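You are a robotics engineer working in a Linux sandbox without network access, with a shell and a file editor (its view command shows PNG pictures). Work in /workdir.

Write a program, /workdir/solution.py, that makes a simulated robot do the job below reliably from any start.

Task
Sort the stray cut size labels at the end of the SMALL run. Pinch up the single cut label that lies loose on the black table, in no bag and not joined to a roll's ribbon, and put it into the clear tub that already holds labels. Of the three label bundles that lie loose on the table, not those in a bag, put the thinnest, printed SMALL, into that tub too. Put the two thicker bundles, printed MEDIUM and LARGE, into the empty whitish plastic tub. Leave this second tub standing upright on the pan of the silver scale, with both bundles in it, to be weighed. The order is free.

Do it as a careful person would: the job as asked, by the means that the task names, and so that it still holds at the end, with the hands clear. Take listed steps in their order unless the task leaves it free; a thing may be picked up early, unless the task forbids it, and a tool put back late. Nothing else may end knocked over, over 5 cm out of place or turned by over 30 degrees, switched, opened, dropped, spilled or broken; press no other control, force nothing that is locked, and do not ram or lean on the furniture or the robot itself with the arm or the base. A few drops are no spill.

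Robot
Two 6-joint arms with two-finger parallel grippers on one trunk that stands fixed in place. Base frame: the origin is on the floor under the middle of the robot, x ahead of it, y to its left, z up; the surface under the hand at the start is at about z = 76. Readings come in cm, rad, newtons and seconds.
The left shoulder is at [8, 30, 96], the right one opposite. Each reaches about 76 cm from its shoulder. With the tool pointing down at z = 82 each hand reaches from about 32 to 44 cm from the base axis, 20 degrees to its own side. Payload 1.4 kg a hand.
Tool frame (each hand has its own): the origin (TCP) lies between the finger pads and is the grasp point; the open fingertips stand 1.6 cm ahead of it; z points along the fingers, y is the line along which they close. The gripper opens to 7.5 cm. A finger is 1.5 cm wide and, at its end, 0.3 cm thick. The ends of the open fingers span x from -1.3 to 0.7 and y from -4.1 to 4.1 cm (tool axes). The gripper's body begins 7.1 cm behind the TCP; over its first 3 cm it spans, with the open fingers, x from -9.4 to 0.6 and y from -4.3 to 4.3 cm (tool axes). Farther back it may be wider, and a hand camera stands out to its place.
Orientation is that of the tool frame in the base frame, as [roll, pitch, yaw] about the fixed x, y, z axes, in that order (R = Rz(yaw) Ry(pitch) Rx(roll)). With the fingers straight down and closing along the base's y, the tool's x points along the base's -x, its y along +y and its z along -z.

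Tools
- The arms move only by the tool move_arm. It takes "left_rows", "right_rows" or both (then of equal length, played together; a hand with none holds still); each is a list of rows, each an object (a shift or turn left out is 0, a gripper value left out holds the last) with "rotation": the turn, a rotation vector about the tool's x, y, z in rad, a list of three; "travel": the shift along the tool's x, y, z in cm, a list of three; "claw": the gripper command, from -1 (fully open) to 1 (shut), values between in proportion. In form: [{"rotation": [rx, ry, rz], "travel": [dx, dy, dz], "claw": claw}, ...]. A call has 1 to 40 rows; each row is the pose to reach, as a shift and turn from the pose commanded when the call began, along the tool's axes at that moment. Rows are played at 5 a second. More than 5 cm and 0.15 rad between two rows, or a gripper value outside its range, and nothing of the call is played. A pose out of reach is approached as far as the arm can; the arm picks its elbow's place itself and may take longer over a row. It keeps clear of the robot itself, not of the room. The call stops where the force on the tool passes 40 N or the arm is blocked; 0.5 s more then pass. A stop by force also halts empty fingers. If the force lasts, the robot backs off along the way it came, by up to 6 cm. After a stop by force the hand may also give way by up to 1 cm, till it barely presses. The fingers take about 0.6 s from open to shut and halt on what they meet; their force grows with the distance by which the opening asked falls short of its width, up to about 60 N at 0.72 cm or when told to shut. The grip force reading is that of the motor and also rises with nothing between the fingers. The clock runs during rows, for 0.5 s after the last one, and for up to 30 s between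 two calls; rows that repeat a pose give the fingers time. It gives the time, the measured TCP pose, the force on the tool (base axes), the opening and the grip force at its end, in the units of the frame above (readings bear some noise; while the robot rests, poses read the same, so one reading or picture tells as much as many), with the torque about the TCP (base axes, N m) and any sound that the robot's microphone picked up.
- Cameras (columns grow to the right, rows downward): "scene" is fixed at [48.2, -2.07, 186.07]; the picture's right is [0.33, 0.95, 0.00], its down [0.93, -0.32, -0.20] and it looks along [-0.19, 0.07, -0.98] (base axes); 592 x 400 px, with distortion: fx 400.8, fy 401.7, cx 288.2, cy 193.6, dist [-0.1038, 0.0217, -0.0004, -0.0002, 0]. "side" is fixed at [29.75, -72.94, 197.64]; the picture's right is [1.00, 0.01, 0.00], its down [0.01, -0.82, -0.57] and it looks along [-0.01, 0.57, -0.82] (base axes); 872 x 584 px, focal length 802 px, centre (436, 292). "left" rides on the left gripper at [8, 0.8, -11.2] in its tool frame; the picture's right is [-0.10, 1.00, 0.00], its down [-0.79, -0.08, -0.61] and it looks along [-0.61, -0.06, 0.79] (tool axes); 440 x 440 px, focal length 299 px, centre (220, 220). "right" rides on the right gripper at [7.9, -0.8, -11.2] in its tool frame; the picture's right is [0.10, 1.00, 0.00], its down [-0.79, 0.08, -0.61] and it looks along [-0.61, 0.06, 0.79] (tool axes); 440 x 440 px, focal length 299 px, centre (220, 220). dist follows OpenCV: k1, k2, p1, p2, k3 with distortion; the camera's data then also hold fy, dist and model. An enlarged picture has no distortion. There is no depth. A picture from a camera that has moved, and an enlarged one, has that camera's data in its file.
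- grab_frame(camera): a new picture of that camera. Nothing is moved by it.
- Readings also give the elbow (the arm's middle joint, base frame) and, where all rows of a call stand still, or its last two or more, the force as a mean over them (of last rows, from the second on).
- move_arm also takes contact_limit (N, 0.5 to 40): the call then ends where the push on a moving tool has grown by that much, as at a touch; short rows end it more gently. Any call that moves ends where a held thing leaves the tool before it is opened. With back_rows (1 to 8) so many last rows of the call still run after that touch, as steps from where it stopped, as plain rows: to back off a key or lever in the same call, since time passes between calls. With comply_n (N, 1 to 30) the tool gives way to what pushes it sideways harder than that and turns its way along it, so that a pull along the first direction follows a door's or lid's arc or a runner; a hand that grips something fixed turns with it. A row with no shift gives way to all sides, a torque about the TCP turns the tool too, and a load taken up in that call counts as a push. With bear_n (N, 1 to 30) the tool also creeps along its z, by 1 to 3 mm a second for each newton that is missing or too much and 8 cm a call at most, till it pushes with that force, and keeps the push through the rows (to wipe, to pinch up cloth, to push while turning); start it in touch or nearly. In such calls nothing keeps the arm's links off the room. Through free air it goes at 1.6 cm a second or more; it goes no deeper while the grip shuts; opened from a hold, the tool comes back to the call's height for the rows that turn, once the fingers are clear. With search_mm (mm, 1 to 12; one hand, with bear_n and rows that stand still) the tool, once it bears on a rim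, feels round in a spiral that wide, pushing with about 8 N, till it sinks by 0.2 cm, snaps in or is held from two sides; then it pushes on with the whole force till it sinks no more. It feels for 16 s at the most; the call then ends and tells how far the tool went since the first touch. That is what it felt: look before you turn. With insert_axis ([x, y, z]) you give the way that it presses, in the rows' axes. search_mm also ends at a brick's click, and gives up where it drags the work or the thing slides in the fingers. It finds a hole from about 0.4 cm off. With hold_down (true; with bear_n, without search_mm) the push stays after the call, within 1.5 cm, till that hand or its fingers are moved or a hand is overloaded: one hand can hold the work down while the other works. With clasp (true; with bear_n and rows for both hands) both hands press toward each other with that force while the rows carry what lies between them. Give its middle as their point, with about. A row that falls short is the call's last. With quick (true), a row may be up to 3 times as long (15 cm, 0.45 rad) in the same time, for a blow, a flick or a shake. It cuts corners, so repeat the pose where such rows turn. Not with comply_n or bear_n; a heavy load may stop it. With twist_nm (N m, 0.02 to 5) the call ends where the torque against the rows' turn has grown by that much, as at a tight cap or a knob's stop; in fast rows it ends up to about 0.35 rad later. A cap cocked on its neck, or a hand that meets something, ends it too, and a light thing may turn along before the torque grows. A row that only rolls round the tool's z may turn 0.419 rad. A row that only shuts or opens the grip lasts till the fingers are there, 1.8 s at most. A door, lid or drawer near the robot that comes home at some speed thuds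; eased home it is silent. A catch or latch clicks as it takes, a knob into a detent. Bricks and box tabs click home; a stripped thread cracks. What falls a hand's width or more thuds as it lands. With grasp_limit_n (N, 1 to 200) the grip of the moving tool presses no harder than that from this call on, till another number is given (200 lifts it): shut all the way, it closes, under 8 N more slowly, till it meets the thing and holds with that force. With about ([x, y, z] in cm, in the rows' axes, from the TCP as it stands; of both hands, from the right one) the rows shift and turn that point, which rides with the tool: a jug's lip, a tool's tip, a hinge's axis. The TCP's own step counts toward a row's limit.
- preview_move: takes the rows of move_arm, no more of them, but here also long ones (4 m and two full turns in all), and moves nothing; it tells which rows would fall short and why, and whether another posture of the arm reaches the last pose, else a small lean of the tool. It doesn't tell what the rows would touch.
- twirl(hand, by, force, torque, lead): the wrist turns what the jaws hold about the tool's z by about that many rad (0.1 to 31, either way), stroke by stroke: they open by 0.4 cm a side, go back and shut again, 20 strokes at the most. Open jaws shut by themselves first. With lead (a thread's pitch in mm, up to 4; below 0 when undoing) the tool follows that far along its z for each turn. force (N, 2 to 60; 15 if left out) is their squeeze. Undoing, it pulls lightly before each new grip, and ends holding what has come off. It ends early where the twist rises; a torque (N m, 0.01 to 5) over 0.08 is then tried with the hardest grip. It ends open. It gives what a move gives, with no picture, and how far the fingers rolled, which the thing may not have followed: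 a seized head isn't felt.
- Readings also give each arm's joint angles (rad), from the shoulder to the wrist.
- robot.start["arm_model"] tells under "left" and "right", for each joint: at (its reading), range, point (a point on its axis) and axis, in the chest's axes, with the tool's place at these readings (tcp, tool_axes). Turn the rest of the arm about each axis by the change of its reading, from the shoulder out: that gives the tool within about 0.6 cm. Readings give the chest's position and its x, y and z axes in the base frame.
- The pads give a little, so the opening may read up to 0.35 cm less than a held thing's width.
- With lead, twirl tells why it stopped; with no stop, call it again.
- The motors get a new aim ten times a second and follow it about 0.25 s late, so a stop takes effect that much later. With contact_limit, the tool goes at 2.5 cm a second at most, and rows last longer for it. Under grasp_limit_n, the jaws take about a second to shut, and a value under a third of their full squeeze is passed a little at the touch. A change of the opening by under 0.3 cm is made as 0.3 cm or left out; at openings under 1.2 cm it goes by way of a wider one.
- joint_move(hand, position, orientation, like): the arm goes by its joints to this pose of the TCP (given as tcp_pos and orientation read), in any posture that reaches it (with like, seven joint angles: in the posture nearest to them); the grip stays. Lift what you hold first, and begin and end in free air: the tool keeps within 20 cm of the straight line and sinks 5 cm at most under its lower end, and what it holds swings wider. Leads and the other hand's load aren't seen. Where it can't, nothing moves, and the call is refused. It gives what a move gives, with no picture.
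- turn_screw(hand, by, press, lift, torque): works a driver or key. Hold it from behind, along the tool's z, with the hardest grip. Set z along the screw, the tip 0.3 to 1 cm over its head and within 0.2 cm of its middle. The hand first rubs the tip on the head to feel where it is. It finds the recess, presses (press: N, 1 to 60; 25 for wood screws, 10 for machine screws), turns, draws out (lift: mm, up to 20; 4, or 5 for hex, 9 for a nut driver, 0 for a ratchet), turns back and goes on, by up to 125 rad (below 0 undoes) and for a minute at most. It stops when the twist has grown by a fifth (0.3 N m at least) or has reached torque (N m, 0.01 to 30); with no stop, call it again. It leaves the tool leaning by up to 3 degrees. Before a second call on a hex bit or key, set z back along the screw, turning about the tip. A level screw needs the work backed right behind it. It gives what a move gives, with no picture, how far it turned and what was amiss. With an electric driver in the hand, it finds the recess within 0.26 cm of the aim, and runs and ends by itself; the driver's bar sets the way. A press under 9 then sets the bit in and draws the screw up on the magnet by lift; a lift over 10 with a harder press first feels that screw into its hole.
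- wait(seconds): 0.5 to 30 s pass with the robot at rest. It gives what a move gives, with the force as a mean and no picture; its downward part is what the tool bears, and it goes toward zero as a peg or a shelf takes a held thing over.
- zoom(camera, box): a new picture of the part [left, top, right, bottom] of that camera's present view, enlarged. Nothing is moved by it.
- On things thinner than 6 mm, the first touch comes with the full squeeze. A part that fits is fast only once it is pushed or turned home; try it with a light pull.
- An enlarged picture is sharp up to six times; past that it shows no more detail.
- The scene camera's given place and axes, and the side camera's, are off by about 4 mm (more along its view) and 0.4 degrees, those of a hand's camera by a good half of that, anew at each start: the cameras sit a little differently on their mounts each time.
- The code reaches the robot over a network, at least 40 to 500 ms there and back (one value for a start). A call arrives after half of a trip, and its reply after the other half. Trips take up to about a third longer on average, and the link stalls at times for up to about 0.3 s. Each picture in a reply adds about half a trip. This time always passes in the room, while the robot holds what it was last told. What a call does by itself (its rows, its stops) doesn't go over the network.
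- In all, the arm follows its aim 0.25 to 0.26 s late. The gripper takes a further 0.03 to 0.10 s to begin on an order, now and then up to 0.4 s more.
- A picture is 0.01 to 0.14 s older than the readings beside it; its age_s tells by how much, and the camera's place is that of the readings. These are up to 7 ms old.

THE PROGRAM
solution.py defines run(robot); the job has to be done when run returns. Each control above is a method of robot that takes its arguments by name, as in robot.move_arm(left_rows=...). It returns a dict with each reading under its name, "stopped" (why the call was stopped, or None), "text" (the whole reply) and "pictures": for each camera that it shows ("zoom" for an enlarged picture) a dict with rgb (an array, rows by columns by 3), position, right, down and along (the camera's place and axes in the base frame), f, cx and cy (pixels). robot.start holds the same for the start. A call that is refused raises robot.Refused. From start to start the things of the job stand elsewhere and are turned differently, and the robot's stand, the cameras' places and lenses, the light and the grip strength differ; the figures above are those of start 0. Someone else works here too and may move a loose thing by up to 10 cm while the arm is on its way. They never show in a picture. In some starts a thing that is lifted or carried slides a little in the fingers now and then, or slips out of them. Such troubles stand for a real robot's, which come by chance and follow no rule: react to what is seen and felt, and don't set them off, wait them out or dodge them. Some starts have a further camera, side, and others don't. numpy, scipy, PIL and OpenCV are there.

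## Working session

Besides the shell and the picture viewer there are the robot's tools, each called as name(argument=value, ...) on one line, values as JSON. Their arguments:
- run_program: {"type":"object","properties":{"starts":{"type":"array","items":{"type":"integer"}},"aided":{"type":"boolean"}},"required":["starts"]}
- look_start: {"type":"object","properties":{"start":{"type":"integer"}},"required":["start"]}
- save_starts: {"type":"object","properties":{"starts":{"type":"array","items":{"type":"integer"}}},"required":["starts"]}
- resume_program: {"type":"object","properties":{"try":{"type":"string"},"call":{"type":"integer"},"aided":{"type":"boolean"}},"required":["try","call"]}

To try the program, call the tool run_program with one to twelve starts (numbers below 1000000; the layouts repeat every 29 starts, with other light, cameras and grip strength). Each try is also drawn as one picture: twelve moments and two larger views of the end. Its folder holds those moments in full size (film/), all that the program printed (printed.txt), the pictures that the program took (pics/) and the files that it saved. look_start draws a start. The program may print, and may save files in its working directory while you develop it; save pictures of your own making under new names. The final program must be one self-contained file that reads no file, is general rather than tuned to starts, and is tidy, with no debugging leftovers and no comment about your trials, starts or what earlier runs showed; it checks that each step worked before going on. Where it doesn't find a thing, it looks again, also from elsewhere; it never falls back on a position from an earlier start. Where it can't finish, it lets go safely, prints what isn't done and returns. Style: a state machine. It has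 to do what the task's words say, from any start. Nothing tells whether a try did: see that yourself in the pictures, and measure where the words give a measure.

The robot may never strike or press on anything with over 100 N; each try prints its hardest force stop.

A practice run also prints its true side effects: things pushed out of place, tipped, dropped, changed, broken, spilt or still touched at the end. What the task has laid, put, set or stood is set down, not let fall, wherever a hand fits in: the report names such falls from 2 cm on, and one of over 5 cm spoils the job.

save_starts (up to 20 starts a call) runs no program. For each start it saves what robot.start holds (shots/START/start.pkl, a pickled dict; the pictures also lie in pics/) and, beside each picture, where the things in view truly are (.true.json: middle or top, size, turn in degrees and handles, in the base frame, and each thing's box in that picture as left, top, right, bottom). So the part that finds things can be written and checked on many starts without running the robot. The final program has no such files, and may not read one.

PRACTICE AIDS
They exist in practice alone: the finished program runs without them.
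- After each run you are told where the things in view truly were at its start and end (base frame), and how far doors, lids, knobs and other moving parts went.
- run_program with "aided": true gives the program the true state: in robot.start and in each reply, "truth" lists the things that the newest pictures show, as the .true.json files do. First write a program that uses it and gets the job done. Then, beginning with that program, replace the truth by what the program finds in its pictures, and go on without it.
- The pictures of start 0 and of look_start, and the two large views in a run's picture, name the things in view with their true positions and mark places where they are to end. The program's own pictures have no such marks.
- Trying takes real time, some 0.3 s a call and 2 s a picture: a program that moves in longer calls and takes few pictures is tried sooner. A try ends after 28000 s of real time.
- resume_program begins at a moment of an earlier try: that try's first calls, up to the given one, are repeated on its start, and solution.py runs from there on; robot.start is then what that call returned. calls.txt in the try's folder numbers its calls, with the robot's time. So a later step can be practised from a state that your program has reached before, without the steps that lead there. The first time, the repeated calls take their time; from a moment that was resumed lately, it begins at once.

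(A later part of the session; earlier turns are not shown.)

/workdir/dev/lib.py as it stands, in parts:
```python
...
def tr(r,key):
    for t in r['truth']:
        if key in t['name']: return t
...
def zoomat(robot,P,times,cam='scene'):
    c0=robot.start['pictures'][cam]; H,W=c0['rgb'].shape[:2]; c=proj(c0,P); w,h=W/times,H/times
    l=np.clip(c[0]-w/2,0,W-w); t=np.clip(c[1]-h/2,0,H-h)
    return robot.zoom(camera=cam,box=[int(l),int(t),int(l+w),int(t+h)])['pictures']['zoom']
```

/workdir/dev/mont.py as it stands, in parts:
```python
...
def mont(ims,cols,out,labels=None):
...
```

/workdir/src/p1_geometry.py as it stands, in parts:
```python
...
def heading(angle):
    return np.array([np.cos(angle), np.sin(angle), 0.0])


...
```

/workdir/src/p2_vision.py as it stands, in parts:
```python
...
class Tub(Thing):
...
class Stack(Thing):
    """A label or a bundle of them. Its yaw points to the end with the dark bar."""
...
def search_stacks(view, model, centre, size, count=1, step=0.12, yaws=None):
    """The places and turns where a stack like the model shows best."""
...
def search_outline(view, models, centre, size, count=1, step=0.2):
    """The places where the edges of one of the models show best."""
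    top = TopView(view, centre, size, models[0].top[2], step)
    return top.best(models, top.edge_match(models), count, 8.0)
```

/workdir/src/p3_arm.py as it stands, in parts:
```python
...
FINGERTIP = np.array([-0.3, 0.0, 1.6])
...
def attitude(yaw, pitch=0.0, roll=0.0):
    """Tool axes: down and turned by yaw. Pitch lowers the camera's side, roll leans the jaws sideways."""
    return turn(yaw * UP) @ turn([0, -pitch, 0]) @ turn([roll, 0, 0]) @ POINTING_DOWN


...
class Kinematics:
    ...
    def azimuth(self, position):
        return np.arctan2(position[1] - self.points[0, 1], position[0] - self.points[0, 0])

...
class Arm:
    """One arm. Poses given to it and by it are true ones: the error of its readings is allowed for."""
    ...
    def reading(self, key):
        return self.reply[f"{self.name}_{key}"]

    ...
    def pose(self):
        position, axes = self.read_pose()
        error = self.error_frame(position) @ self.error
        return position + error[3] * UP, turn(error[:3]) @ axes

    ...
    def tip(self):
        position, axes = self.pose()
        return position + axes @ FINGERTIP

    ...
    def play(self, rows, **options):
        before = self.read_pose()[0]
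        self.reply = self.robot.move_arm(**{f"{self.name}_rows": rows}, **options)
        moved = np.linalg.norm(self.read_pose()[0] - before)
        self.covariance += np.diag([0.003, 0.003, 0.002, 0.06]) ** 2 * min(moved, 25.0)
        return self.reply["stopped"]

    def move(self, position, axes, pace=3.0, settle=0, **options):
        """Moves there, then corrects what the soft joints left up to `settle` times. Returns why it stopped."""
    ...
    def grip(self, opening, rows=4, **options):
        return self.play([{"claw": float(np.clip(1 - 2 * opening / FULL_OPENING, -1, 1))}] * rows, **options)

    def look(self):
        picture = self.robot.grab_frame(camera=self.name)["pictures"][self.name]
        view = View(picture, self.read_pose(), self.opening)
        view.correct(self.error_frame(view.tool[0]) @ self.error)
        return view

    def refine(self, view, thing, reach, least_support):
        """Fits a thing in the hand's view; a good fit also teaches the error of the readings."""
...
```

```bash
cd /workdir && cat src/p2_vision.py; cat dev/lib.py dev/mont.py
```

```text
from p1_geometry import *  # BUILD: drop

THICKNESS = {"SMALL": 1.6, "MEDIUM": 2.4, "LARGE": 3.2}
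SCALE_LENGTH, SCALE_WIDTH, SCALE_HEIGHT, PAN_OFFSET = 21.9, 16.8, 1.8, 1.9
ROLL_RADIUS, ROLL_CORE, ROLL_HEIGHT = 5.6, 1.7, 10.5


def line_edge(start, end, bright, level=1.0, step=0.25):
    """Samples of a straight edge: u, v, level (0 foot, 1 top) and the way to its bright side."""
    start, end = np.array(start, float), np.array(end, float)
    share = np.linspace(0.08, 0.92, max(2, int(np.linalg.norm(end - start) / step)))[:, None]
    return np.hstack([start + (end - start) * share, np.tile([level, *bright], (len(share), 1))])


def ring_edge(radius, outward):
    angle = np.linspace(0, 2 * np.pi, int(radius * 16), endpoint=False)
    spoke = np.column_stack([np.cos(angle), np.sin(angle)])
    return np.column_stack([radius * spoke, np.ones(len(angle)), outward * spoke])


class Thing:
    """An upright thing. Its pose is x, y, yaw, height and the level that it stands on."""

    def __init__(self, xy, yaw, height, level=TABLE):
        self.pose = np.array([xy[0], xy[1], yaw, height, level], float)
        self.slack = np.array([5.0, 5.0, 0.5, 0.001, 0.001])
        self.match = self.support = 0.0
        self.roughness = 0.08

    xy = property(lambda self: self.pose[:2].copy())
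    yaw = property(lambda self: self.pose[2])
    height = property(lambda self: self.pose[3])
    level = property(lambda self: self.pose[4])
    top = property(lambda self: np.append(self.xy, self.level + self.height))

    def place(self, local):
        """Base-frame points of (u, v, share of the height)."""
        local = np.asarray(local, float)
        cos, sin = np.cos(self.yaw), np.sin(self.yaw)
        u, v, share = local[..., 0], local[..., 1], local[..., 2]
        return np.stack([self.pose[0] + u * cos - v * sin, self.pose[1] + u * sin + v * cos,
                         self.level + share * self.height], axis=-1)

    def distance(self, other):
        return np.linalg.norm(self.xy - other.xy)


class Tub(Thing):
    def __init__(self, xy, level=TABLE):
        super().__init__(xy, 0.0, TUB_HEIGHT, level)
        self.slack[2] = 0.001

    def edges(self, eye=None):
        return np.vstack([ring_edge(TUB_RIM, -1), ring_edge(TUB_BORE, 1)])


class Roll(Thing):
    def __init__(self, xy):
        super().__init__(xy, 0.0, ROLL_HEIGHT)

    def edges(self, eye=None):
        return np.vstack([ring_edge(ROLL_RADIUS, -1)] + 3 * [ring_edge(ROLL_CORE, 1)])


class Scale(Thing):
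    """Its yaw points from the display toward the pan."""

    def __init__(self, xy, yaw=0.0):
        super().__init__(xy, yaw, SCALE_HEIGHT)

    @property
    def pan(self):
        return self.place([PAN_OFFSET, 0, 1])

    def edges(self, eye=None):
        a, b = SCALE_LENGTH / 2, SCALE_WIDTH / 2
        return np.vstack([edge for s in (-1, 1) for edge in (
            line_edge((s * a, 1 - b), (s * a, b - 1), (-s, 0), step=0.5),
            line_edge((1 - a, s * b), (a - 1, s * b), (0, -s), step=0.5))])


class Stack(Thing):
    """A label or a bundle of them. Its yaw points to the end with the dark bar."""

    def __init__(self, xy, yaw, height, level=TABLE, width=LABEL_WIDTH, printed=True):
        super().__init__(xy, yaw, height, level)
        self.width, self.printed = width, printed
        self.roughness = 0.15 if height > 0.5 else 0.03

    def corners(self):
        a, b = LABEL_LENGTH / 2, self.width / 2
        return np.array([(a, -b), (a, b), (-a, b), (-a, -b)])

    def edges(self, eye):
        """The outline as seen from the eye, and the dark bar."""
        eye = (turn(-self.yaw * UP) @ (eye - self.top))[:2]
        corners, edges = self.corners(), []
        for k, normal in enumerate(np.array([(1, 0), (0, 1), (-1, 0), (0, -1)])):
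            faces_eye = (eye - corners[k]) @ normal > 0
            edges.append(line_edge(corners[k], corners[(k + 1) % 4], -normal, 0.0 if faces_eye else 1.0))
        if self.printed:
            edges.append(line_edge((BAR_TO, -BAR_HALF), (BAR_TO, BAR_HALF), (1, 0)))
            edges += [line_edge((BAR_FROM, s * BAR_HALF), (BAR_TO, s * BAR_HALF), (0, s)) for s in (-1, 1)]
        return np.vstack(edges)

    def sketch(self, eye, step):
        """How it looks in a top view at the height of its top: picture and mask."""
        fine = step / 3
        half = 3 * int(np.ceil((4.2 + self.height * 0.5) / step)) + 1
        canvas = np.zeros((2 * half + 1, 2 * half + 1), np.float32)

        def paint(corners, tone, shift=(0, 0)):
            flat = corners @ turn(self.yaw * UP)[:2, :2].T
            points = np.vstack([flat, flat + shift]) / fine + half
            cv2.fillConvexPoly(canvas, cv2.convexHull(np.round(points).astype(np.int32)), tone)

        sight = eye - self.top
        paint(self.corners(), 0.6, sight[:2] * self.height / (sight[2] + self.height))
        paint(self.corners(), 1.0)
        if self.printed:
            paint(np.array([(u, v) for u in (BAR_FROM, BAR_TO) for v in (-BAR_HALF, BAR_HALF)]), 0.25)
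        size = len(canvas) // 3
        picture = cv2.resize(canvas, (size, size), interpolation=cv2.INTER_AREA)
        return picture, ndimage.distance_transform_edt(picture < 0.1) * step < 0.65


class TopView:
    """A view resampled onto a level plane: columns run along x, rows along y."""

    def __init__(self, view, centre, size, z, step):
        xs, ys = (c + np.arange(-int(s / 2 / step), int(s / 2 / step) + 1) * step
                  for c, s in zip(centre, np.broadcast_to(size, 2)))
        self.xy = np.stack(np.meshgrid(xs, ys), axis=-1)
        self.step = step
        pixels = view.project(np.dstack([self.xy, np.full(self.xy.shape[:2], z)]))
        coarser = step / view.pixel_size(np.array([centre[0], centre[1], z]))
        rgb = cv2.GaussianBlur(view.rgb, (0, 0), 0.4 * coarser) if coarser > 1.2 else view.rgb
        self.rgb = view.sample(rgb, pixels)
        self.grey = self.rgb.mean(axis=2)
        self.seen = cv2.erode(view.sees(pixels).astype(np.uint8), np.ones((5, 5), np.uint8)).astype(np.float32)

    @staticmethod
    def correlate(image, kernel):
        return cv2.filter2D(image, -1, kernel.astype(np.float32), borderType=cv2.BORDER_CONSTANT)

    def edge_match(self, things):
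        """For each thing, the share of its edges that the picture bears out at each place."""
        rgb = cv2.GaussianBlur(self.rgb, (0, 0), 0.7)
        slope = np.gradient(rgb, axis=1) + 1j * np.gradient(rgb, axis=0)
        field = (slope ** 2).sum(axis=2) / ((np.abs(slope) ** 2).sum(axis=2) + 25) * self.seen
        for thing in things:
            edges = thing.edges()
            cells = (thing.place(edges[:, :3])[:, :2] - thing.xy) / self.step
            half = int(np.abs(cells).max()) + 4
            column, row = np.round(cells + half).astype(int).T
            doubled = 2 * (np.arctan2(edges[:, 4], edges[:, 3]) + thing.yaw)
            kernels = np.zeros((3, 2 * half + 1, 2 * half + 1), np.float32)
            for kernel, weight in zip(kernels, (np.cos(doubled), np.sin(doubled), 1.0)):
                np.add.at(kernel, (row, column), weight / len(edges))
            cos, sin, count = (cv2.GaussianBlur(kernel, (0, 0), 0.7) for kernel in kernels)
            hits = self.correlate(field.real.astype(np.float32), cos) + self.correlate(field.imag.astype(np.float32), sin)
            yield hits / np.maximum(self.correlate(self.seen, count), 0.7)

    def sketch_match(self, stacks, eye):
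        """For each stack, the normalised correlation of its sketch with the picture at each place."""
        grey = self.grey * self.seen
        for stack in stacks:
            picture, mask = stack.sketch(eye, self.step)
            picture = (picture - picture[mask].mean()) * mask
            count = np.maximum(self.correlate(self.seen, mask), 1)
            mean = self.correlate(grey, mask) / count
            spread = np.maximum(self.correlate(grey * grey, mask) - count * mean ** 2, 150 * count)
            product = self.correlate(grey, picture) - mean * self.correlate(self.seen, picture)
            yield product / np.sqrt(spread * (picture ** 2).sum())

    def best(self, things, matches, count, apart):
        """Copies of the things at the best-matching places, best first."""
        matches = np.array(list(matches))
        which, score = matches.argmax(axis=0), matches.max(axis=0)
        found = []
        for _ in range(count):
            cell = np.unravel_index(score.argmax(), score.shape)
            thing = copy.deepcopy(things[which[cell]])
            thing.pose[:2], thing.match = self.xy[cell], float(score[cell])
            found.append(thing)
            score[np.linalg.norm(self.xy - thing.xy, axis=2) < apart] = -1
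        return found


def find_edges(view, thing, edges, reach):
    """Looks across each edge for a rise in brightness: (in view, found, pixel, normal)."""
    local, bright = edges[:, :3], np.column_stack([edges[:, 3:], np.zeros(len(edges))])
    pixels = view.project(thing.place(local))
    along = view.project(thing.place(local + 0.05 * np.cross(UP, bright))) - pixels
    along /= np.linalg.norm(along, axis=1, keepdims=True) + 1e-9
    normal = along[:, ::-1] * [-1, 1]
    normal *= np.sign(((view.project(thing.place(local + 0.05 * bright)) - pixels) * normal).sum(1))[:, None]
    offsets = np.arange(-reach - 1.5, reach + 1.6, 0.5)
    probes = pixels[:, None] + offsets[:, None] * normal[:, None]
    profile = sum(view.sample(view.grey, probes + k * along[:, None]) for k in (-1.5, 0, 1.5)) / 3
    rise, offsets = 2 * ndimage.gaussian_filter1d(profile, 1.5, axis=1, order=1)[:, 3:-3], offsets[3:-3]
    peak = np.clip((rise * np.exp(-0.5 * (offsets / reach) ** 2)).argmax(axis=1), 1, len(offsets) - 2)
    before, at, after = (rise[np.arange(len(peak)), peak + k] for k in (-1, 0, 1))
    shift = offsets[peak] + 0.5 * np.clip(0.5 * (before - after) / np.minimum(before - 2 * at + after, -1e-6), -1, 1)
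    visible = view.sees(probes).all(axis=1)
    return visible, visible & (at > 2.5), pixels + normal * shift[:, None], normal


def fit(view, thing, reach, error=None, covariance=None):
    """Moves the thing till its edges lie on those of the picture, searching `reach` cm around them.

    Given the hand's pose error and its covariance, these are refined too and returned.
    thing.support becomes the share of its edges that fit.
    """
    start = thing.pose.copy() if error is None else np.concatenate([thing.pose, error])
    prior = np.diag(thing.slack ** -2.0)
    if error is not None:
        prior = block_diag(prior, np.linalg.inv(covariance))
    values, pixel = start.copy(), view.pixel_size(thing.top)
    tolerance = max(1.0, 0.08 / pixel)

    def apply(state):
        thing.pose = state[:5].copy()
        if error is not None:
            view.correct(state[5:])

    for span in np.geomspace(max(reach / pixel, 2.5 * tolerance), 2.5 * tolerance, 7):
        apply(values)
        noise = max(0.6, thing.roughness / pixel, 0.2 * span)
        edges = thing.edges(view.position)
        _, found, pixels, normal = find_edges(view, thing, edges, span)

        def misfit(state):
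            apply(state)
            return ((view.project(thing.place(edges[found, :3])) - pixels[found]) * normal[found]).sum(axis=1)

        residual = misfit(values)
        jacobian = np.column_stack([(misfit(values + step) - residual) / 1e-4 for step in 1e-4 * np.eye(len(values))])
        change = np.zeros(len(values))
        for _ in range(4):
            weight = 1 / noise ** 2 / (1 + ((residual + jacobian @ change) / (0.3 * span)) ** 2)
            information = jacobian.T @ (jacobian * weight[:, None]) + prior
            change = -np.linalg.solve(information, jacobian.T @ (weight * residual) + prior @ (values - start))
        values = values + change
    apply(values)
    edges = thing.edges(view.position)
    visible, found, pixels, _ = find_edges(view, thing, edges, 2.5 * tolerance)
    close = np.linalg.norm(view.project(thing.place(edges[:, :3])) - pixels, axis=1) < 1.5 * tolerance
    thing.support = (found & close).sum() / max(visible.sum(), 0.6 * len(edges))
    return values[5:], np.linalg.inv(information)[5:, 5:]


def patch(view, thing, us, vs, share=1.0):
    """The picture's colours on a grid of the thing's own coordinates: rows along u, columns along v."""
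    v, u = np.meshgrid(vs, us)
    return view.sample(view.rgb, view.project(thing.place(np.dstack([u, v, np.full(u.shape, share)]))))


def read_word(view, stack):
    """How well each size word matches the print on the stack's dark bar."""
    step = 0.035
    bar = patch(view, stack, np.arange(1.17, 0.22, -step), np.arange(1.3, -1.3, -step)).mean(axis=2)
    scores = {}
    for word, height in (("SMALL", 0.40), ("MEDIUM", 0.34), ("LARGE", 0.40)):
        canvas = np.zeros((80, 400), np.uint8)
        cv2.putText(canvas, word, (10, 60), cv2.FONT_HERSHEY_SIMPLEX, 2, 255, 7)
        x, y, w, h = cv2.boundingRect(canvas)
        scores[word] = 0.0
        for width in (1.68, 1.76, 1.84):
            letters = cv2.resize(canvas[y:y + h, x:x + w].astype(np.float32),
                                 (round(width / step), round(height / step)), interpolation=cv2.INTER_AREA)
            letters = cv2.GaussianBlur(np.pad(letters, 1), (0, 0), 0.9)
            scores[word] = max(scores[word], float(cv2.matchTemplate(bar, letters, cv2.TM_CCOEFF_NORMED).max()))
    return scores


def band_redness(view, stack):
    """How much redder than the rest the reddest stripe across the stack's middle is."""
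    stripes = np.median(patch(view, stack, np.arange(-0.9, 0.9, 0.04), np.linspace(-0.4, 0.4, 21) * stack.width), axis=1)
    white = np.percentile(stripes, 70, axis=0) + 1
    return float((stripes[:, 0] / white[0] - (stripes[:, 1:] / white[1:]).mean(axis=1)).max())


def dark_surround(view, stack):
    """The share of the stack's outline that has bare black table beside it."""
    edges = stack.edges(view.position)
    edges = edges[(np.abs(edges[:, 0]) > 2.7) | (np.abs(edges[:, 1]) > stack.width / 2 - 0.01)]
    beside = view.project(stack.place(np.column_stack([edges[:, :2] - 0.7 * edges[:, 3:], edges[:, 2]])))
    white = np.median(patch(view, stack, np.linspace(-2.4, 0, 9), np.linspace(-0.4, 0.4, 9) * stack.width))
    return float((view.sample(view.grey, beside) < 0.4 * white).mean())


def search_stacks(view, model, centre, size, count=1, step=0.12, yaws=None):
    """The places and turns where a stack like the model shows best."""
    models = []
    for yaw in np.radians(np.arange(0, 360 if model.printed else 180, 10)) if yaws is None else yaws:
        models.append(copy.deepcopy(model))
        models[-1].pose[:3] = centre[0], centre[1], yaw
    top = TopView(view, centre, size, model.top[2], step)
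    return top.best(models, top.sketch_match(models, view.position), count, 3.0)


def search_outline(view, models, centre, size, count=1, step=0.2):
    """The places where the edges of one of the models show best."""
    top = TopView(view, centre, size, models[0].top[2], step)
    return top.best(models, top.edge_match(models), count, 8.0)
import numpy as np, time, pickle, cv2
from scipy.spatial.transform import Rotation as Rot
D=np.diag([-1.,1,-1])
def rv(v): return Rot.from_rotvec(v).as_matrix()
def lg(R): return Rot.from_matrix(R).as_rotvec()
def down(yaw,pitch=0,roll=0):
    return Rot.from_euler('z',yaw,degrees=True).as_matrix()@Rot.from_euler('y',-pitch,degrees=True).as_matrix()@Rot.from_euler('x',roll,degrees=True).as_matrix()@D
def pose(r,h): return np.array(r[h+'_tcp_pos']), Rot.from_euler('xyz',r[h+'_orientation']).as_matrix()
def proj(c,P):
    v=np.array(P,float)-c['position']; z=v@c['along']; x=v@c['right']/z; y=v@c['down']/z
    if 'dist' in c:
        k=c['dist']; r2=x*x+y*y; g=1+k[0]*r2+k[1]*r2*r2
        x,y=x*g+2*k[2]*x*y+k[3]*(r2+2*x*x),y*g+k[2]*(r2+2*y*y)+2*k[3]*x*y
    return np.stack([c['cx']+c['f']*x,c['cy']+c.get('fy',c['f'])*y],-1)
class Kin:
    def __init__(s,start,h):
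        m=start['arm_model'][h]; s.ix=[0,1,3,4,5,6]; o=np.array(start['chest position'])
        s.at=np.array(m['at'])[s.ix]; s.rng=np.array(m['range'])[s.ix]; s.pt=np.array(m['point'])[s.ix]+o; s.ax=np.array(m['axis'])[s.ix]
        s.tcp=np.array(m['tcp'])+o; s.R=Rot.from_matrix(np.array(m['tool_axes']).T).as_matrix()
    def fk(s,q,jac=False):
        R=np.eye(3); t=np.zeros(3); A=[];P=[]
        for i in range(6):
            A.append(R@s.ax[i]); P.append(R@s.pt[i]+t)
            Ri=cv2.Rodrigues(s.ax[i]*(q[i]-s.at[i]))[0]; t=t+R@(s.pt[i]-Ri@s.pt[i]); R=R@Ri
        p=R@s.tcp+t
        if jac:
            A=np.array(A);P=np.array(P); return p,R@s.R,np.vstack([np.cross(A,p-P).T,20*A.T])
        return p,R@s.R
    def ik(s,p,R,q=None):
        q=s.at.copy() if q is None else q.copy()
        for _ in range(60):
            p0,R0,J=s.fk(q,True); e=np.r_[p-p0,20*cv2.Rodrigues(R@R0.T)[0].ravel()]
            if np.abs(e).max()<0.01: return q,min((q-s.rng[:,0]).min(),(s.rng[:,1]-q).min(),q[2]-0.4)
            d=J.T@np.linalg.solve(J@J.T+0.5*np.eye(6),e); q+=d*min(1,0.4/np.abs(d).max())
        return q,-9
def rows_to(r,h,p,R,claw=None,n=None):
    p0,R0=pose(r,h); t=R0.T@(np.array(p)-p0); w=lg(R0.T@R)
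    n=n or int(max(np.linalg.norm(t)/3,np.linalg.norm(w)/0.12,1))+1
    out=[]
    for i in range(1,n+1):
        d={'travel':(t*i/n).tolist(),'rotation':(w*i/n).tolist()}
        if claw is not None: d['claw']=claw
        out.append(d)
    return out
def brief(r,h):
    p,R=pose(r,h)
    ex=[l for l in r['text'].split('\n') if not any(l.startswith(a) for a in ('clock','left_','right_','chest','left joints','right joints'))]
    return f"t{r['clock']} p{p} z{np.round(R[:,2],3)} y{np.round(R[:,1],3)} F{r[h+'_ft_force']} op{r[h+'_opening']} g{r[h+'_grip_force']} {r['stopped']} {ex}"
def tr(r,key):
    for t in r['truth']:
        if key in t['name']: return t
def go(robot,r,h,p,R,claw=None,fix=1,**kw):
    r=robot.move_arm(**{h+'_rows':rows_to(r,h,p,R,claw)},**kw)
    for _ in range(fix):
        p0,R0=pose(r,h)
        if r['stopped'] or (np.linalg.norm(p0-p)<0.2 and np.linalg.norm(lg(R0.T@R))<0.02): break
        r=robot.move_arm(**{h+'_rows':rows_to(r,h,p,R,claw,n=2)},**kw)
    return r
def zoomat(robot,P,times,cam='scene'):
    c0=robot.start['pictures'][cam]; H,W=c0['rgb'].shape[:2]; c=proj(c0,P); w,h=W/times,H/times
    l=np.clip(c[0]-w/2,0,W-w); t=np.clip(c[1]-h/2,0,H-h)
    return robot.zoom(camera=cam,box=[int(l),int(t),int(l+w),int(t+h)])['pictures']['zoom']
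import sys,cv2,numpy as np
def mont(ims,cols,out,labels=None):
    h=max(i.shape[0] for i in ims); w=max(i.shape[1] for i in ims)
    rows=(len(ims)+cols-1)//cols
    M=np.zeros((rows*h,cols*w,3),np.uint8)
    for k,i in enumerate(ims):
        i=i.copy()
        if i.ndim==2: i=cv2.cvtColor(i,cv2.COLOR_GRAY2BGR)
        if labels: cv2.putText(i,str(labels[k]),(4,16),0,0.55,(0,255,255),2)
        M[k//cols*h:k//cols*h+i.shape[0],k%cols*w:k%cols*w+i.shape[1]]=i
    cv2.imwrite(out,M)
if __name__=='__main__':
    cam=sys.argv[1]; cols=int(sys.argv[2]); ss=[int(x) for x in sys.argv[3:]]
    mont([cv2.imread(f'shots/{s}/pics/000_{cam}.png') for s in ss],cols,'v/m.png',ss)
```

```bash
cd /workdir && cat solution.py; ls runs/006_start0 runs/006_start0/pics; cat runs/006_start0/printed.txt | cut -c1-260
```

```text
import sys; sys.path.insert(0,'/workdir/dev'); sys.path.insert(0,'/workdir/src')
from p3_arm import *
from lib import tr,brief,zoomat
def run(robot):
    A=Arm(robot,'right'); r=robot.start
    def say(w): print(w,brief(A.reply,'right'),'tip',A.tip().round(2),'err',np.degrees(A.error[:3]).round(1),A.error[3].round(2))
    lab=tr(r,'single'); tub=Tub(tr(r,'label tub')['centre'])
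    p,R=A.pose(); A.move(np.r_[p[:2],95],R)
    az=A.kinematics.azimuth(tub.top)
    A.move(tub.top-5*heading(az)+8*UP,attitude(az,0.45))
    v=A.look(); tub=search_outline(v,[tub],tub.xy,24)[0]; print('tub',tub.match,A.refine(v,tub,0.8,0.4),tub.support,tub.xy); say('tub')
    L=Stack(lab['centre'],np.radians(-38.6),0.03)
    for d in (12,4):
        R=attitude(L.yaw+np.pi/2); A.move(L.top+d*UP-R@FINGERTIP,R,settle=0)
        v=A.look(); L=search_stacks(v,L,L.xy,12)[0]; print('lab',L.match,A.refine(v,L,0.6,0.7),L.support,L.pose.round(2)); say('lab')
    A.grip(3.8)
    R=attitude(L.yaw+np.pi/2); A.move(L.top+0.8*UP-R@FINGERTIP,R,pace=1.5,settle=2); say('low'); A.look()
    A.play([{}]*8,bear_n=4); say('bear'); A.look()
    A.grip(0,rows=8,bear_n=4); say('shut'); A.look(); print(tr(A.reply,'single'))
    p,R=A.pose(); A.move(p+5*UP,R,pace=1.5); say('up'); A.look(); print(tr(A.reply,'single'))
    zoomat(robot,A.tip(),6,'side')
runs/006_start0:
calls.txt
film
film.png
pics
printed.txt
solution.py

runs/006_start0/pics:
000_left.json
000_left.png
000_right.json
000_right.png
000_scene.json
000_scene.png
000_side.json
000_side.png
003_right.json
003_right.png
006_right.json
006_right.png
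008_right.json
008_right.png
012_right.json
012_right.png
014_right.json
014_right.png
017_right.json
017_right.png
019_right.json
019_right.png
020_zoom.json
020_zoom.png
tub 0.41733506321907043 True 0.8125 [ 47.13112508 -23.8872241 ]
tub t3.5 p[ 42.15 -25.09  96.4 ] z[ 0.44   0.064 -0.896] y[-0.132  0.991  0.006] F[-2.5, -1.3, 0.3] op7.51 g0.1 None [] tip [ 43.08 -25.03  94.46] err [-2.9  2.3  0. ] -0.6
lab 0.8701317310333252 True 0.9886363636363636 [ 2.697e+01 -2.456e+01  5.590e+00  3.000e-02  7.600e+01]
lab t6.8 p[ 27.86 -25.33  90.01] z[ 0.033  0.043 -0.999] y[-0.779  0.627  0.002] F[4.6, 0.5, 0.1] op7.51 g0.1 None [] tip [ 28.06 -25.12  88.  ] err [-2.9  2.2  0. ] -0.41
lab 0.8637560606002808 True 1.0 [ 2.700e+01 -2.452e+01  5.590e+00  3.000e-02  7.600e+01]
lab t9.0 p[ 26.82 -24.61  82.42] z[ 0.034  0.064 -0.997] y[-0.777  0.63   0.014] F[1.0, -0.2, 1.4] op7.51 g0.0 None [] tip [ 27.04 -24.37  80.56] err [-3.1  1.8 -0. ] -0.26
low t13.2 p[ 26.82 -24.72  78.68] z[ 0.014  0.059 -0.998] y[-0.772  0.635  0.027] F[1.6, 1.0, 0.8] op3.8 g0.0 None [] tip [ 27.01 -24.49  76.82] err [-3.1  1.8 -0. ] -0.26
bear t16.1 p[ 26.86 -24.66  77.58] z[ 0.014  0.059 -0.998] y[-0.771  0.636  0.027] F[-1.2, -0.4, 5.5] op3.8 g0.1 None [] tip [ 27.05 -24.43  75.72] err [-3.1  1.8 -0. ] -0.26
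shut t19.3 p[ 26.98 -24.62  77.56] z[ 0.021  0.058 -0.998] y[-0.772  0.635  0.021] F[-1.4, -0.8, 8.0] op0.0 g45.5 None [] tip [ 27.18 -24.39  75.7 ] err [-3.1  1.8 -0. ] -0.26
{'name': 'single cut label', 'centre': [27.2, -24.7, 76.0], 'corners': [[30.5, -25.1, 76.0], [26.1, -21.6, 76.0], [23.9, -24.3, 76.0], [28.3, -27.8, 76.0]], 'top_z': 76.0, 'own_corners': [[26.1, -21.6, 76.0], [23.9, -24.3, 76.0], [28.3, -27.8, 76.0], [30.5, -2
up t21.6 p[ 26.43 -24.9   81.56] z[-0.002  0.05  -0.999] y[-0.77   0.638  0.034] F[-0.1, 0.7, -2.8] op0.0 g45.6 None [] tip [ 26.59 -24.68  79.69] err [-3.1  1.8 -0. ] -0.26
{'name': 'single cut label', 'centre': [27.2, -24.7, 76.0], 'corners': [[30.4, -25.1, 76.0], [26.0, -21.6, 76.0], [23.9, -24.4, 76.0], [28.3, -27.8, 76.0]], 'top_z': 76.0, 'own_corners': [[26.0, -21.6, 76.0], [23.9, -24.4, 76.0], [28.3, -27.8, 76.0], [30.4, -2
```

View /workdir/start0/pics/000_side.png

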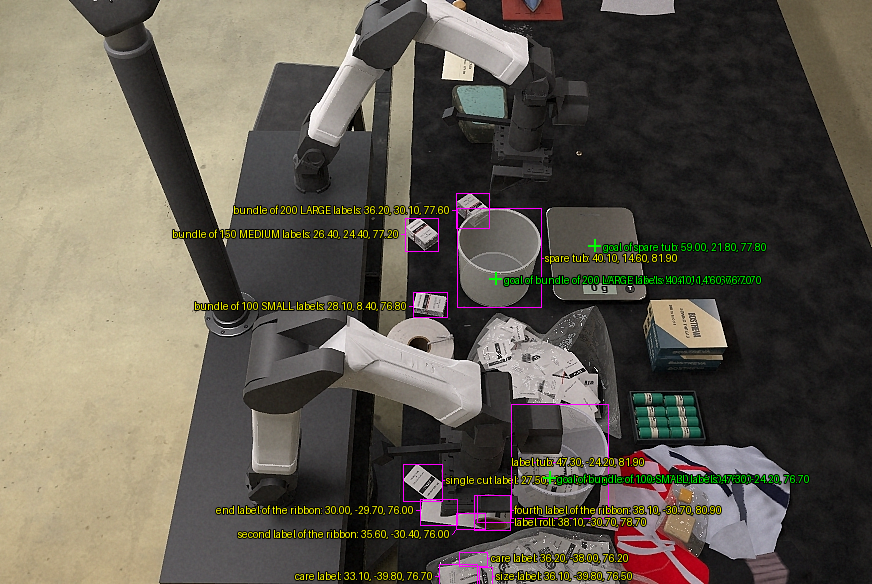

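```bash
cd /workdir && python3 -c "
import sys; sys.path.insert(0,'dev')
from mont import mont; import cv2
f=['008_right','012_right','014_right','017_right','019_right','020_zoom']
ims=[cv2.imread(f'runs/006_start0/pics/{x}.png') for x in f]
ims[-1]=cv2.resize(ims[-1],(440,295))
mont(ims,3,'v/m.png',f)"; grep -o "'name': 'single.*" runs/006_start0/printed.txt | head -1
```

```text
'name': 'single cut label', 'centre': [27.2, -24.7, 76.0], 'corners': [[30.5, -25.1, 76.0], [26.1, -21.6, 76.0], [23.9, -24.3, 76.0], [28.3, -27.8, 76.0]], 'top_z': 76.0, 'own_corners': [[26.1, -21.6, 76.0], [23.9, -24.3, 76.0], [28.3, -27.8, 76.0], [30.5, -25.1, 76.0]], 'lies_open': 1.0}
```

View /workdir/v/m.png

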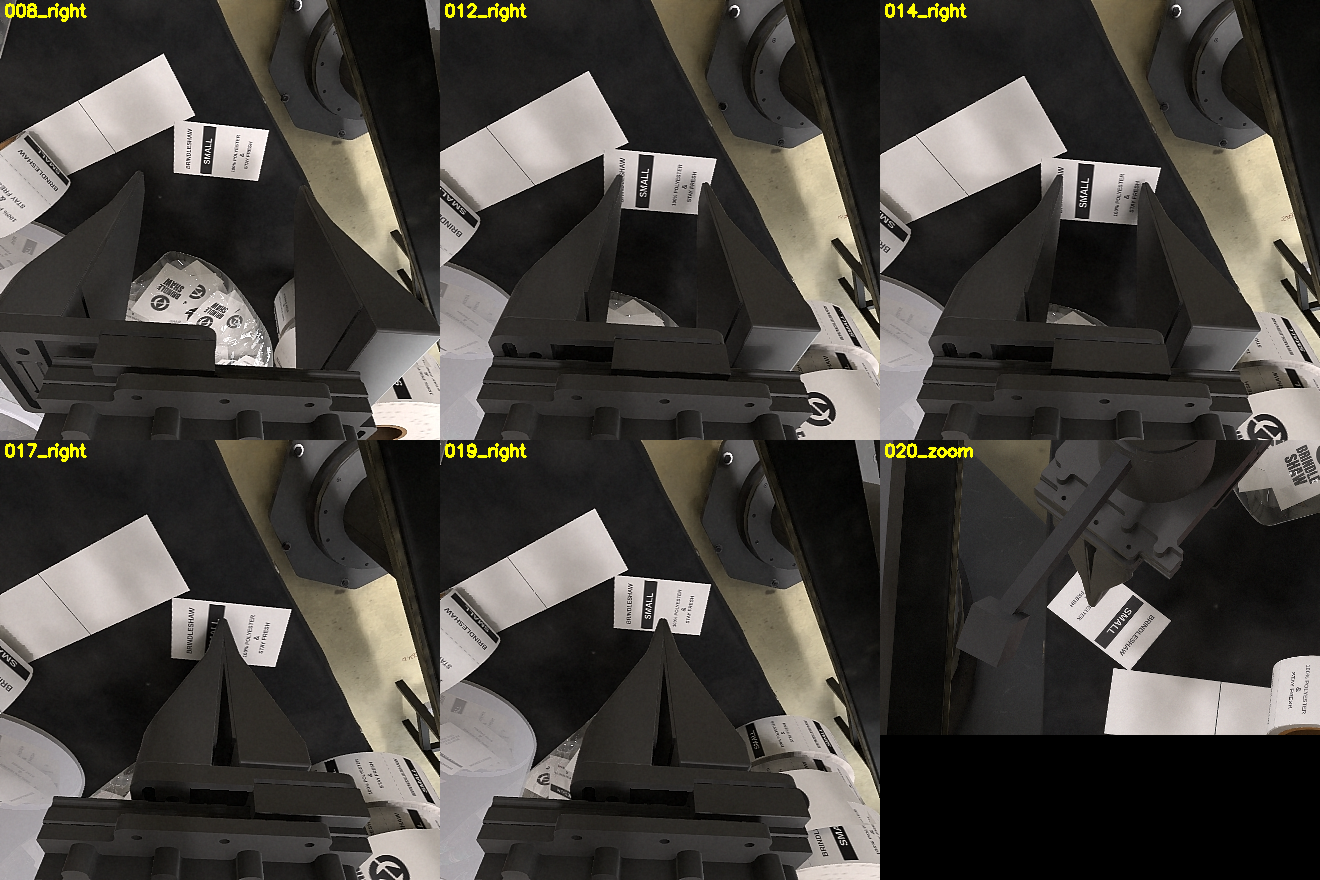

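```bash
cd /workdir && cat > solution.py <<'EOF'
import sys; sys.path.insert(0,'/workdir/dev'); sys.path.insert(0,'/workdir/src')
from p3_arm import *
from lib import tr,brief,zoomat
def run(robot):
    A=Arm(robot,'right'); r=robot.start
    def say(w): print(w,'F',A.reading('ft_force'),'T',A.reading('torque'),'op',A.opening,'tip',A.tip().round(2),'y',A.pose()[1][:,1].round(3),A.reply['stopped'])
    def lt():
        t=tr(robot.grab_frame(camera='right'),'single')
        return t and (t['centre'],t['top_z'],t['lies_open'],t['own_corners'])
    lab=tr(r,'single'); tub=Tub(tr(r,'label tub')['centre'])
    p,R=A.pose(); A.move(np.r_[p[:2],95],R)
    az=A.kinematics.azimuth(tub.top)
    A.move(tub.top-5*heading(az)+8*UP,attitude(az,0.45))
    v=A.look(); tub=search_outline(v,[tub],tub.xy,24)[0]; A.refine(v,tub,0.8,0.4)
    L=Stack(lab['centre'],np.radians(-38.6),0.03)
    R=attitude(L.yaw+np.pi/2); A.move(L.top+12*UP-R@FINGERTIP,R,settle=0)
    v=A.look(); L=search_stacks(v,L,L.xy,12)[0]; A.refine(v,L,0.6,0.7)
    for op,F,dy in ((3.8,10,90),(3.8,20,90),(2.4,10,0),(6.4,10,90),(4.4,10,0)):
        R=attitude(L.yaw+np.radians(dy)); A.move(L.top+4*UP-R@FINGERTIP,R,settle=0); A.grip(7.5)
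        v=A.look(); L=search_stacks(v,L,L.xy,12)[0]; print('== ',op,F,dy,round(L.match,2),A.refine(v,L,0.6,0.7),L.pose.round(2))
        A.grip(op)
        R=attitude(L.yaw+np.radians(dy)); A.move(L.top+0.8*UP-R@FINGERTIP,R,pace=1.5,settle=2)
        A.play([{}]*8,bear_n=F); say('bear')
        A.grip(0,rows=8,bear_n=F); say('shut'); print(lt())
        p,R=A.pose(); A.move(p+5*UP,R,pace=1.5); t=lt(); print(t)
        if t is None or t[1]>77:
            zoomat(robot,A.tip(),6,'side')
            A.move(p+1*UP,R,pace=1.5); A.grip(4); A.move(p+5*UP,R,pace=1.5); print('released',lt())
EOF
```

```text
(no output)
```

run_program(starts=[0], aided=true)

```text
start 0: the program ran to its end; ended at 149 s after 81 calls; force stops 0; side effects: tub was pushed out of place; roll small was pushed out of place; ribbon label was pushed out of place; picture: runs/007_start0/film.png
truly, at the start (base frame, cm): single cut label middle [27.5, -25.0, 76.0], its own corners [[26.4, -21.9, 76.0], [24.2, -24.6, 76.0], [28.6, -28.1, 76.1], [30.8, -25.3, 76.0]], 100% lying open; label tub middle [47.3, -24.2, 81.9], turned -90.0 degrees; bundle of 100 SMALL labels middle [28.1, 8.4, 76.8], turned 79.0 degrees; bundle of 150 MEDIUM labels middle [26.4, 24.4, 77.2], turned 43.0 degrees; spare tub middle [40.1, 14.6, 81.9], turned 90.0 degrees; bundle of 200 LARGE labels middle [36.2, 30.1, 77.6], turned -140.0 degrees; kitchen scale pan top [59.0, 21.8, 77.8], turned 0.0 degrees; fourth label of the ribbon middle [38.1, -30.7, 80.9], its own corners [[36.0, -28.7, 80.1], [35.5, -32.2, 80.1], [40.3, -32.8, 80.3], [40.8, -29.3, 80.3]], 99% lying open; label roll middle [38.1, -30.7, 78.7], turned -97.0 degrees; end label of the ribbon middle [30.0, -29.7, 76.0], its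 own corners [[33.0, -28.4, 76.0], [32.6, -31.8, 76.0], [27.0, -31.1, 76.0], [27.4, -27.7, 76.0]], 100% lying open; second label of the ribbon middle [35.6, -30.4, 76.0], its own corners [[38.6, -29.1, 76.0], [38.2, -32.5, 76.0], [32.6, -31.8, 76.0], [33.1, -28.4, 76.0]], 100% lying open; care label middle [33.1, -39.8, 76.7], its own corners [[30.1, -38.4, 76.6], [30.4, -41.8, 76.6], [36.0, -41.2, 76.4], [35.6, -37.7, 76.3]], 100% lying open; care label middle [36.2, -38.0, 76.2], its own corners [[39.5, -38.6, 76.0], [38.3, -35.4, 76.1], [33.0, -37.2, 76.1], [34.2, -40.5, 76.2]], 100% lying open; size label middle [33.0, -39.9, 76.3], its own corners [[29.8, -39.2, 76.7], [30.9, -42.5, 76.5], [36.3, -40.6, 76.3], [35.1, -37.3, 76.2]], 100% lying open; brand label middle [34.3, -39.7, 76.1], its own corners [[33.5, -42.9, 76.1], [36.8, -41.9, 76.0], [35.2, -36.5, 76.1], [31.9, -37.5, 76.1]], 100% lying open; size label middle [36.1, -39.8, 76.5], its own corners [[33.0, -38.4, 77.1], [33.4, -41.9, 76.8], [39.1, -41.2, 76.5], [38.7, -37.7, 76.6]], 100% lying open
truly, at the end (base frame, cm): single cut label middle [27.2, -24.9, 76.6], its own corners [[26.5, -22.5, 77.7], [24.7, -24.9, 76.0], [28.0, -27.5, 76.2], [29.8, -24.5, 76.0]], 100% lying open; label tub middle [52.8, -24.6, 81.9], turned -71.0 degrees; bundle of 100 SMALL labels middle [28.1, 8.4, 76.8], turned 79.0 degrees; bundle of 150 MEDIUM labels middle [26.4, 24.4, 77.2], turned 43.0 degrees; spare tub middle [40.1, 14.6, 81.9], turned 90.0 degrees; bundle of 200 LARGE labels middle [36.2, 30.1, 77.6], turned -140.0 degrees; kitchen scale pan top [59.0, 21.8, 77.8], turned 0.0 degrees; second label of the ribbon middle [35.3, -29.8, 77.0], its own corners [[37.7, -29.3, 76.8], [36.1, -32.2, 76.8],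 [34.3, -29.2, 77.3], [34.3, -28.4, 77.6]], 58% lying open; third label of the ribbon middle [39.1, -31.4, 76.2], its own corners [[42.2, -30.4, 76.0], [41.3, -33.8, 76.1], [36.1, -32.2, 76.8], [37.7, -29.3, 76.8]], 100% lying open; label roll middle [42.4, -32.7, 78.7], turned -99.0 degrees; end label of the ribbon middle [31.4, -28.7, 76.7], its own corners [[33.2, -28.2, 77.9], [32.9, -28.8, 77.6], [29.2, -29.3, 77.5], [29.0, -27.9, 76.1]], 40% lying open; fourth label of the ribbon middle [43.9, -32.7, 77.2], its own corners [[45.3, -31.4, 79.4], [44.8, -34.8, 79.2], [41.4, -33.8, 76.1], [42.2, -30.5, 76.0]], 74% lying open; brand label middle [40.2, -36.8, 76.1], its own corners [[43.4, -37.6, 76.1], [42.4, -34.3, 76.0], [37.0, -35.9, 76.2], [38.0, -39.2, 76.2]], 100% lying open; care label middle [36.3, -38.1, 76.2], its own corners [[39.5, -38.8, 76.0], [38.4, -35.5, 76.1], [33.1, -37.3, 76.1], [34.2, -40.6, 76.2]], 100% lying open; brand label middle [39.2, -38.8, 76.7], its own corners [[38.5, -35.6, 76.2], [36.1, -38.1, 76.5], [39.9, -42.0, 76.9], [42.4, -39.6, 77.0]], 100% lying open; brand label middle [39.5, -39.3, 76.9], its own corners [[37.5, -42.0, 76.8], [41.0, -42.2, 77.0], [41.3, -36.6, 76.5], [37.9, -36.4, 76.3]], 100% lying open
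4  0.006] None
shut F [-1.2, 0.8, 22.5] T [0.03, 0.0, 0.02] op 0.14 tip [ 26.87 -24.69  75.8 ] y [-0.76   0.649 -0.004] None
([27.4, -25.0, 76.1], 76.9, 0.96, [[26.9, -22.5, 76.0], [25.0, -25.4, 76.0], [27.9, -27.5, 76.0], [30.0, -24.7, 76.0]])
([27.2, -24.9, 76.6], 77.9, 1.0, [[26.5, -22.5, 77.7], [24.7, -24.9, 76.0], [28.0, -27.5, 76.2], [29.8, -24.5, 76.0]])
released ([27.2, -24.9, 76.6], 77.9, 1.0, [[26.5, -22.5, 77.7], [24.7, -24.9, 76.0], [28.0, -27.5, 76.2], [29.8, -24.5, 76.0]])
==  2.4 10 0 0.62 True [ 2.979e+01 -2.935e+01  6.130e+00  3.000e-02  7.600e+01]
bear F [-2.1, 0.5, 12.7] T [0.0, -0.04, 0.04] op 2.39 tip [ 30.34 -29.31  75.69] y [ 0.155  0.988 -0.001] None
shut F [-2.6, 0.5, 13.4] T [-0.15, -0.04, 0.05] op 0.13 tip [ 30.42 -29.35  75.66] y [0.147 0.989 0.001] None
([27.2, -24.9, 76.6], 77.9, 1.0, [[26.5, -22.5, 77.7], [24.7, -24.9, 76.0], [28.0, -27.5, 76.2], [29.8, -24.5, 76.0]])
([27.2, -24.9, 76.6], 77.9, 1.0, [[26.5, -22.5, 77.7], [24.7, -24.9, 76.0], [28.0, -27.5, 76.2], [29.8, -24.5, 76.0]])
released ([27.2, -24.9, 76.6], 77.9, 1.0, [[26.5, -22.5, 77.7], [24.7, -24.9, 76.0], [28.0, -27.5, 76.2], [29.8, -24.5, 76.0]])
==  6.4 10 90 0.56 False [ 3.360e+01 -2.884e+01  2.960e+00  3.000e-02  7.600e+01]
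bear F [-3.5, -0.3, 12.2] T [-0.16, 0.38, 0.04] op 6.41 tip [ 33.98 -28.84  76.07] y [ 0.986 -0.168  0.014] None
shut F [-2.5, -0.6, 13.8] T [-0.24, 0.11, -0.01] op 0.16 tip [ 34.52 -28.59  76.02] y [ 0.985 -0.17   0.028] None
([27.2, -24.9, 76.6], 77.9, 1.0, [[26.5, -22.5, 77.7], [24.7, -24.9, 76.0], [28.0, -27.5, 76.2], [29.8, -24.5, 76.0]])
([27.2, -24.9, 76.6], 77.9, 1.0, [[26.5, -22.5, 77.7], [24.7, -24.9, 76.0], [28.0, -27.5, 76.2], [29.8, -24.5, 76.0]])
released ([27.2, -24.9, 76.6], 77.9, 1.0, [[26.5, -22.5, 77.7], [24.7, -24.9, 76.0], [28.0, -27.5, 76.2], [29.8, -24.5, 76.0]])
==  4.4 10 0 0.6 True [ 3.705e+01 -3.101e+01  6.020e+00  3.000e-02  7.600e+01]
bear F [-4.6, 0.1, 11.4] T [-0.25, -0.15, -0.13] op 4.37 tip [ 36.29 -31.3   76.97] y [ 0.268  0.963 -0.027] None
shut F [-3.2, 0.1, 9.6] T [-0.1, -0.2, -0.01] op 0.0 tip [ 37.15 -30.87  75.87] y [0.268 0.963 0.003] None
([27.2, -24.9, 76.6], 77.9, 1.0, [[26.5, -22.5, 77.7], [24.7, -24.9, 76.0], [28.0, -27.5, 76.2], [29.8, -24.5, 76.0]])
([27.2, -24.9, 76.6], 77.9, 1.0, [[26.5, -22.5, 77.7], [24.7, -24.9, 76.0], [28.0, -27.5, 76.2], [29.8, -24.5, 76.0]])
released ([27.2, -24.9, 76.6], 77.9, 1.0, [[26.5, -22.5, 77.7], [24.7, -24.9, 76.0], [28.0, -27.5, 76.2], [29.8, -24.5, 76.0]])
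```

```bash
cd /workdir && head -14 runs/007_start0/printed.txt | cut -c1-220; ls runs/007_start0/pics | grep png | tr '\n' ' '; python3 -c "
import sys,glob; sys.path.insert(0,'dev')
from mont import mont; import cv2
f=sorted(glob.glob('runs/007_start0/pics/*.png'))[6:15]
ims=[cv2.imread(x) for x in f]
ims=[cv2.resize(i,(440,295)) if i.shape[1]>440 else i for i in ims]
mont(ims,3,'v/m.png',[x[-13:] for x in f])"
```

```text
==  3.8 10 90 0.87 True [ 2.698e+01 -2.453e+01  5.590e+00  3.000e-02  7.600e+01]
bear F [-3.3, 0.3, 14.0] T [-0.2, -0.17, 0.06] op 3.78 tip [ 27.08 -24.46  75.61] y [-0.771  0.637 -0.001] None
shut F [-2.1, 0.6, 11.9] T [-0.04, 0.0, 0.02] op 0.0 tip [ 27.07 -24.56  75.6 ] y [-0.771  0.637 -0.003] None
([27.5, -25.0, 76.0], 76.2, 1.0, [[26.4, -22.0, 76.0], [24.3, -24.7, 76.0], [28.6, -28.1, 76.2], [30.8, -25.4, 76.0]])
([27.5, -25.1, 76.1], 76.2, 1.0, [[26.4, -22.0, 76.2], [24.3, -24.8, 76.2], [28.5, -28.1, 76.2], [30.7, -25.4, 76.2]])
==  3.8 20 90 0.86 True [ 2.691e+01 -2.466e+01  5.580e+00  3.000e-02  7.600e+01]
bear F [-3.2, -1.0, 20.2] T [-0.09, 0.04, 0.1] op 3.76 tip [ 26.84 -24.62  75.84] y [-0.765  0.644  0.006] None
shut F [-1.2, 0.8, 22.5] T [0.03, 0.0, 0.02] op 0.14 tip [ 26.87 -24.69  75.8 ] y [-0.76   0.649 -0.004] None
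([27.4, -25.0, 76.1], 76.9, 0.96, [[26.9, -22.5, 76.0], [25.0, -25.4, 76.0], [27.9, -27.5, 76.0], [30.0, -24.7, 76.0]])
([27.2, -24.9, 76.6], 77.9, 1.0, [[26.5, -22.5, 77.7], [24.7, -24.9, 76.0], [28.0, -27.5, 76.2], [29.8, -24.5, 76.0]])
released ([27.2, -24.9, 76.6], 77.9, 1.0, [[26.5, -22.5, 77.7], [24.7, -24.9, 76.0], [28.0, -27.5, 76.2], [29.8, -24.5, 76.0]])
==  2.4 10 0 0.62 True [ 2.979e+01 -2.935e+01  6.130e+00  3.000e-02  7.600e+01]
bear F [-2.1, 0.5, 12.7] T [0.0, -0.04, 0.04] op 2.39 tip [ 30.34 -29.31  75.69] y [ 0.155  0.988 -0.001] None
shut F [-2.6, 0.5, 13.4] T [-0.15, -0.04, 0.05] op 0.13 tip [ 30.42 -29.35  75.66] y [0.147 0.989 0.001] None
000_left.png 000_right.png 000_scene.png 000_side.png 003_right.png 006_right.png 009_right.png 016_right.png 018_right.png 022_right.png 031_right.png 033_right.png 034_zoom.png 039_right.png 043_right.png 051_right.png 053_right.png 054_zoom.png 059_right.png 063_right.png 070_right.png 072_right.png 073_zoom.png 078_right.png 083_right.png 092_right.png 095_right.png 096_zoom.png 100_right.png 
```

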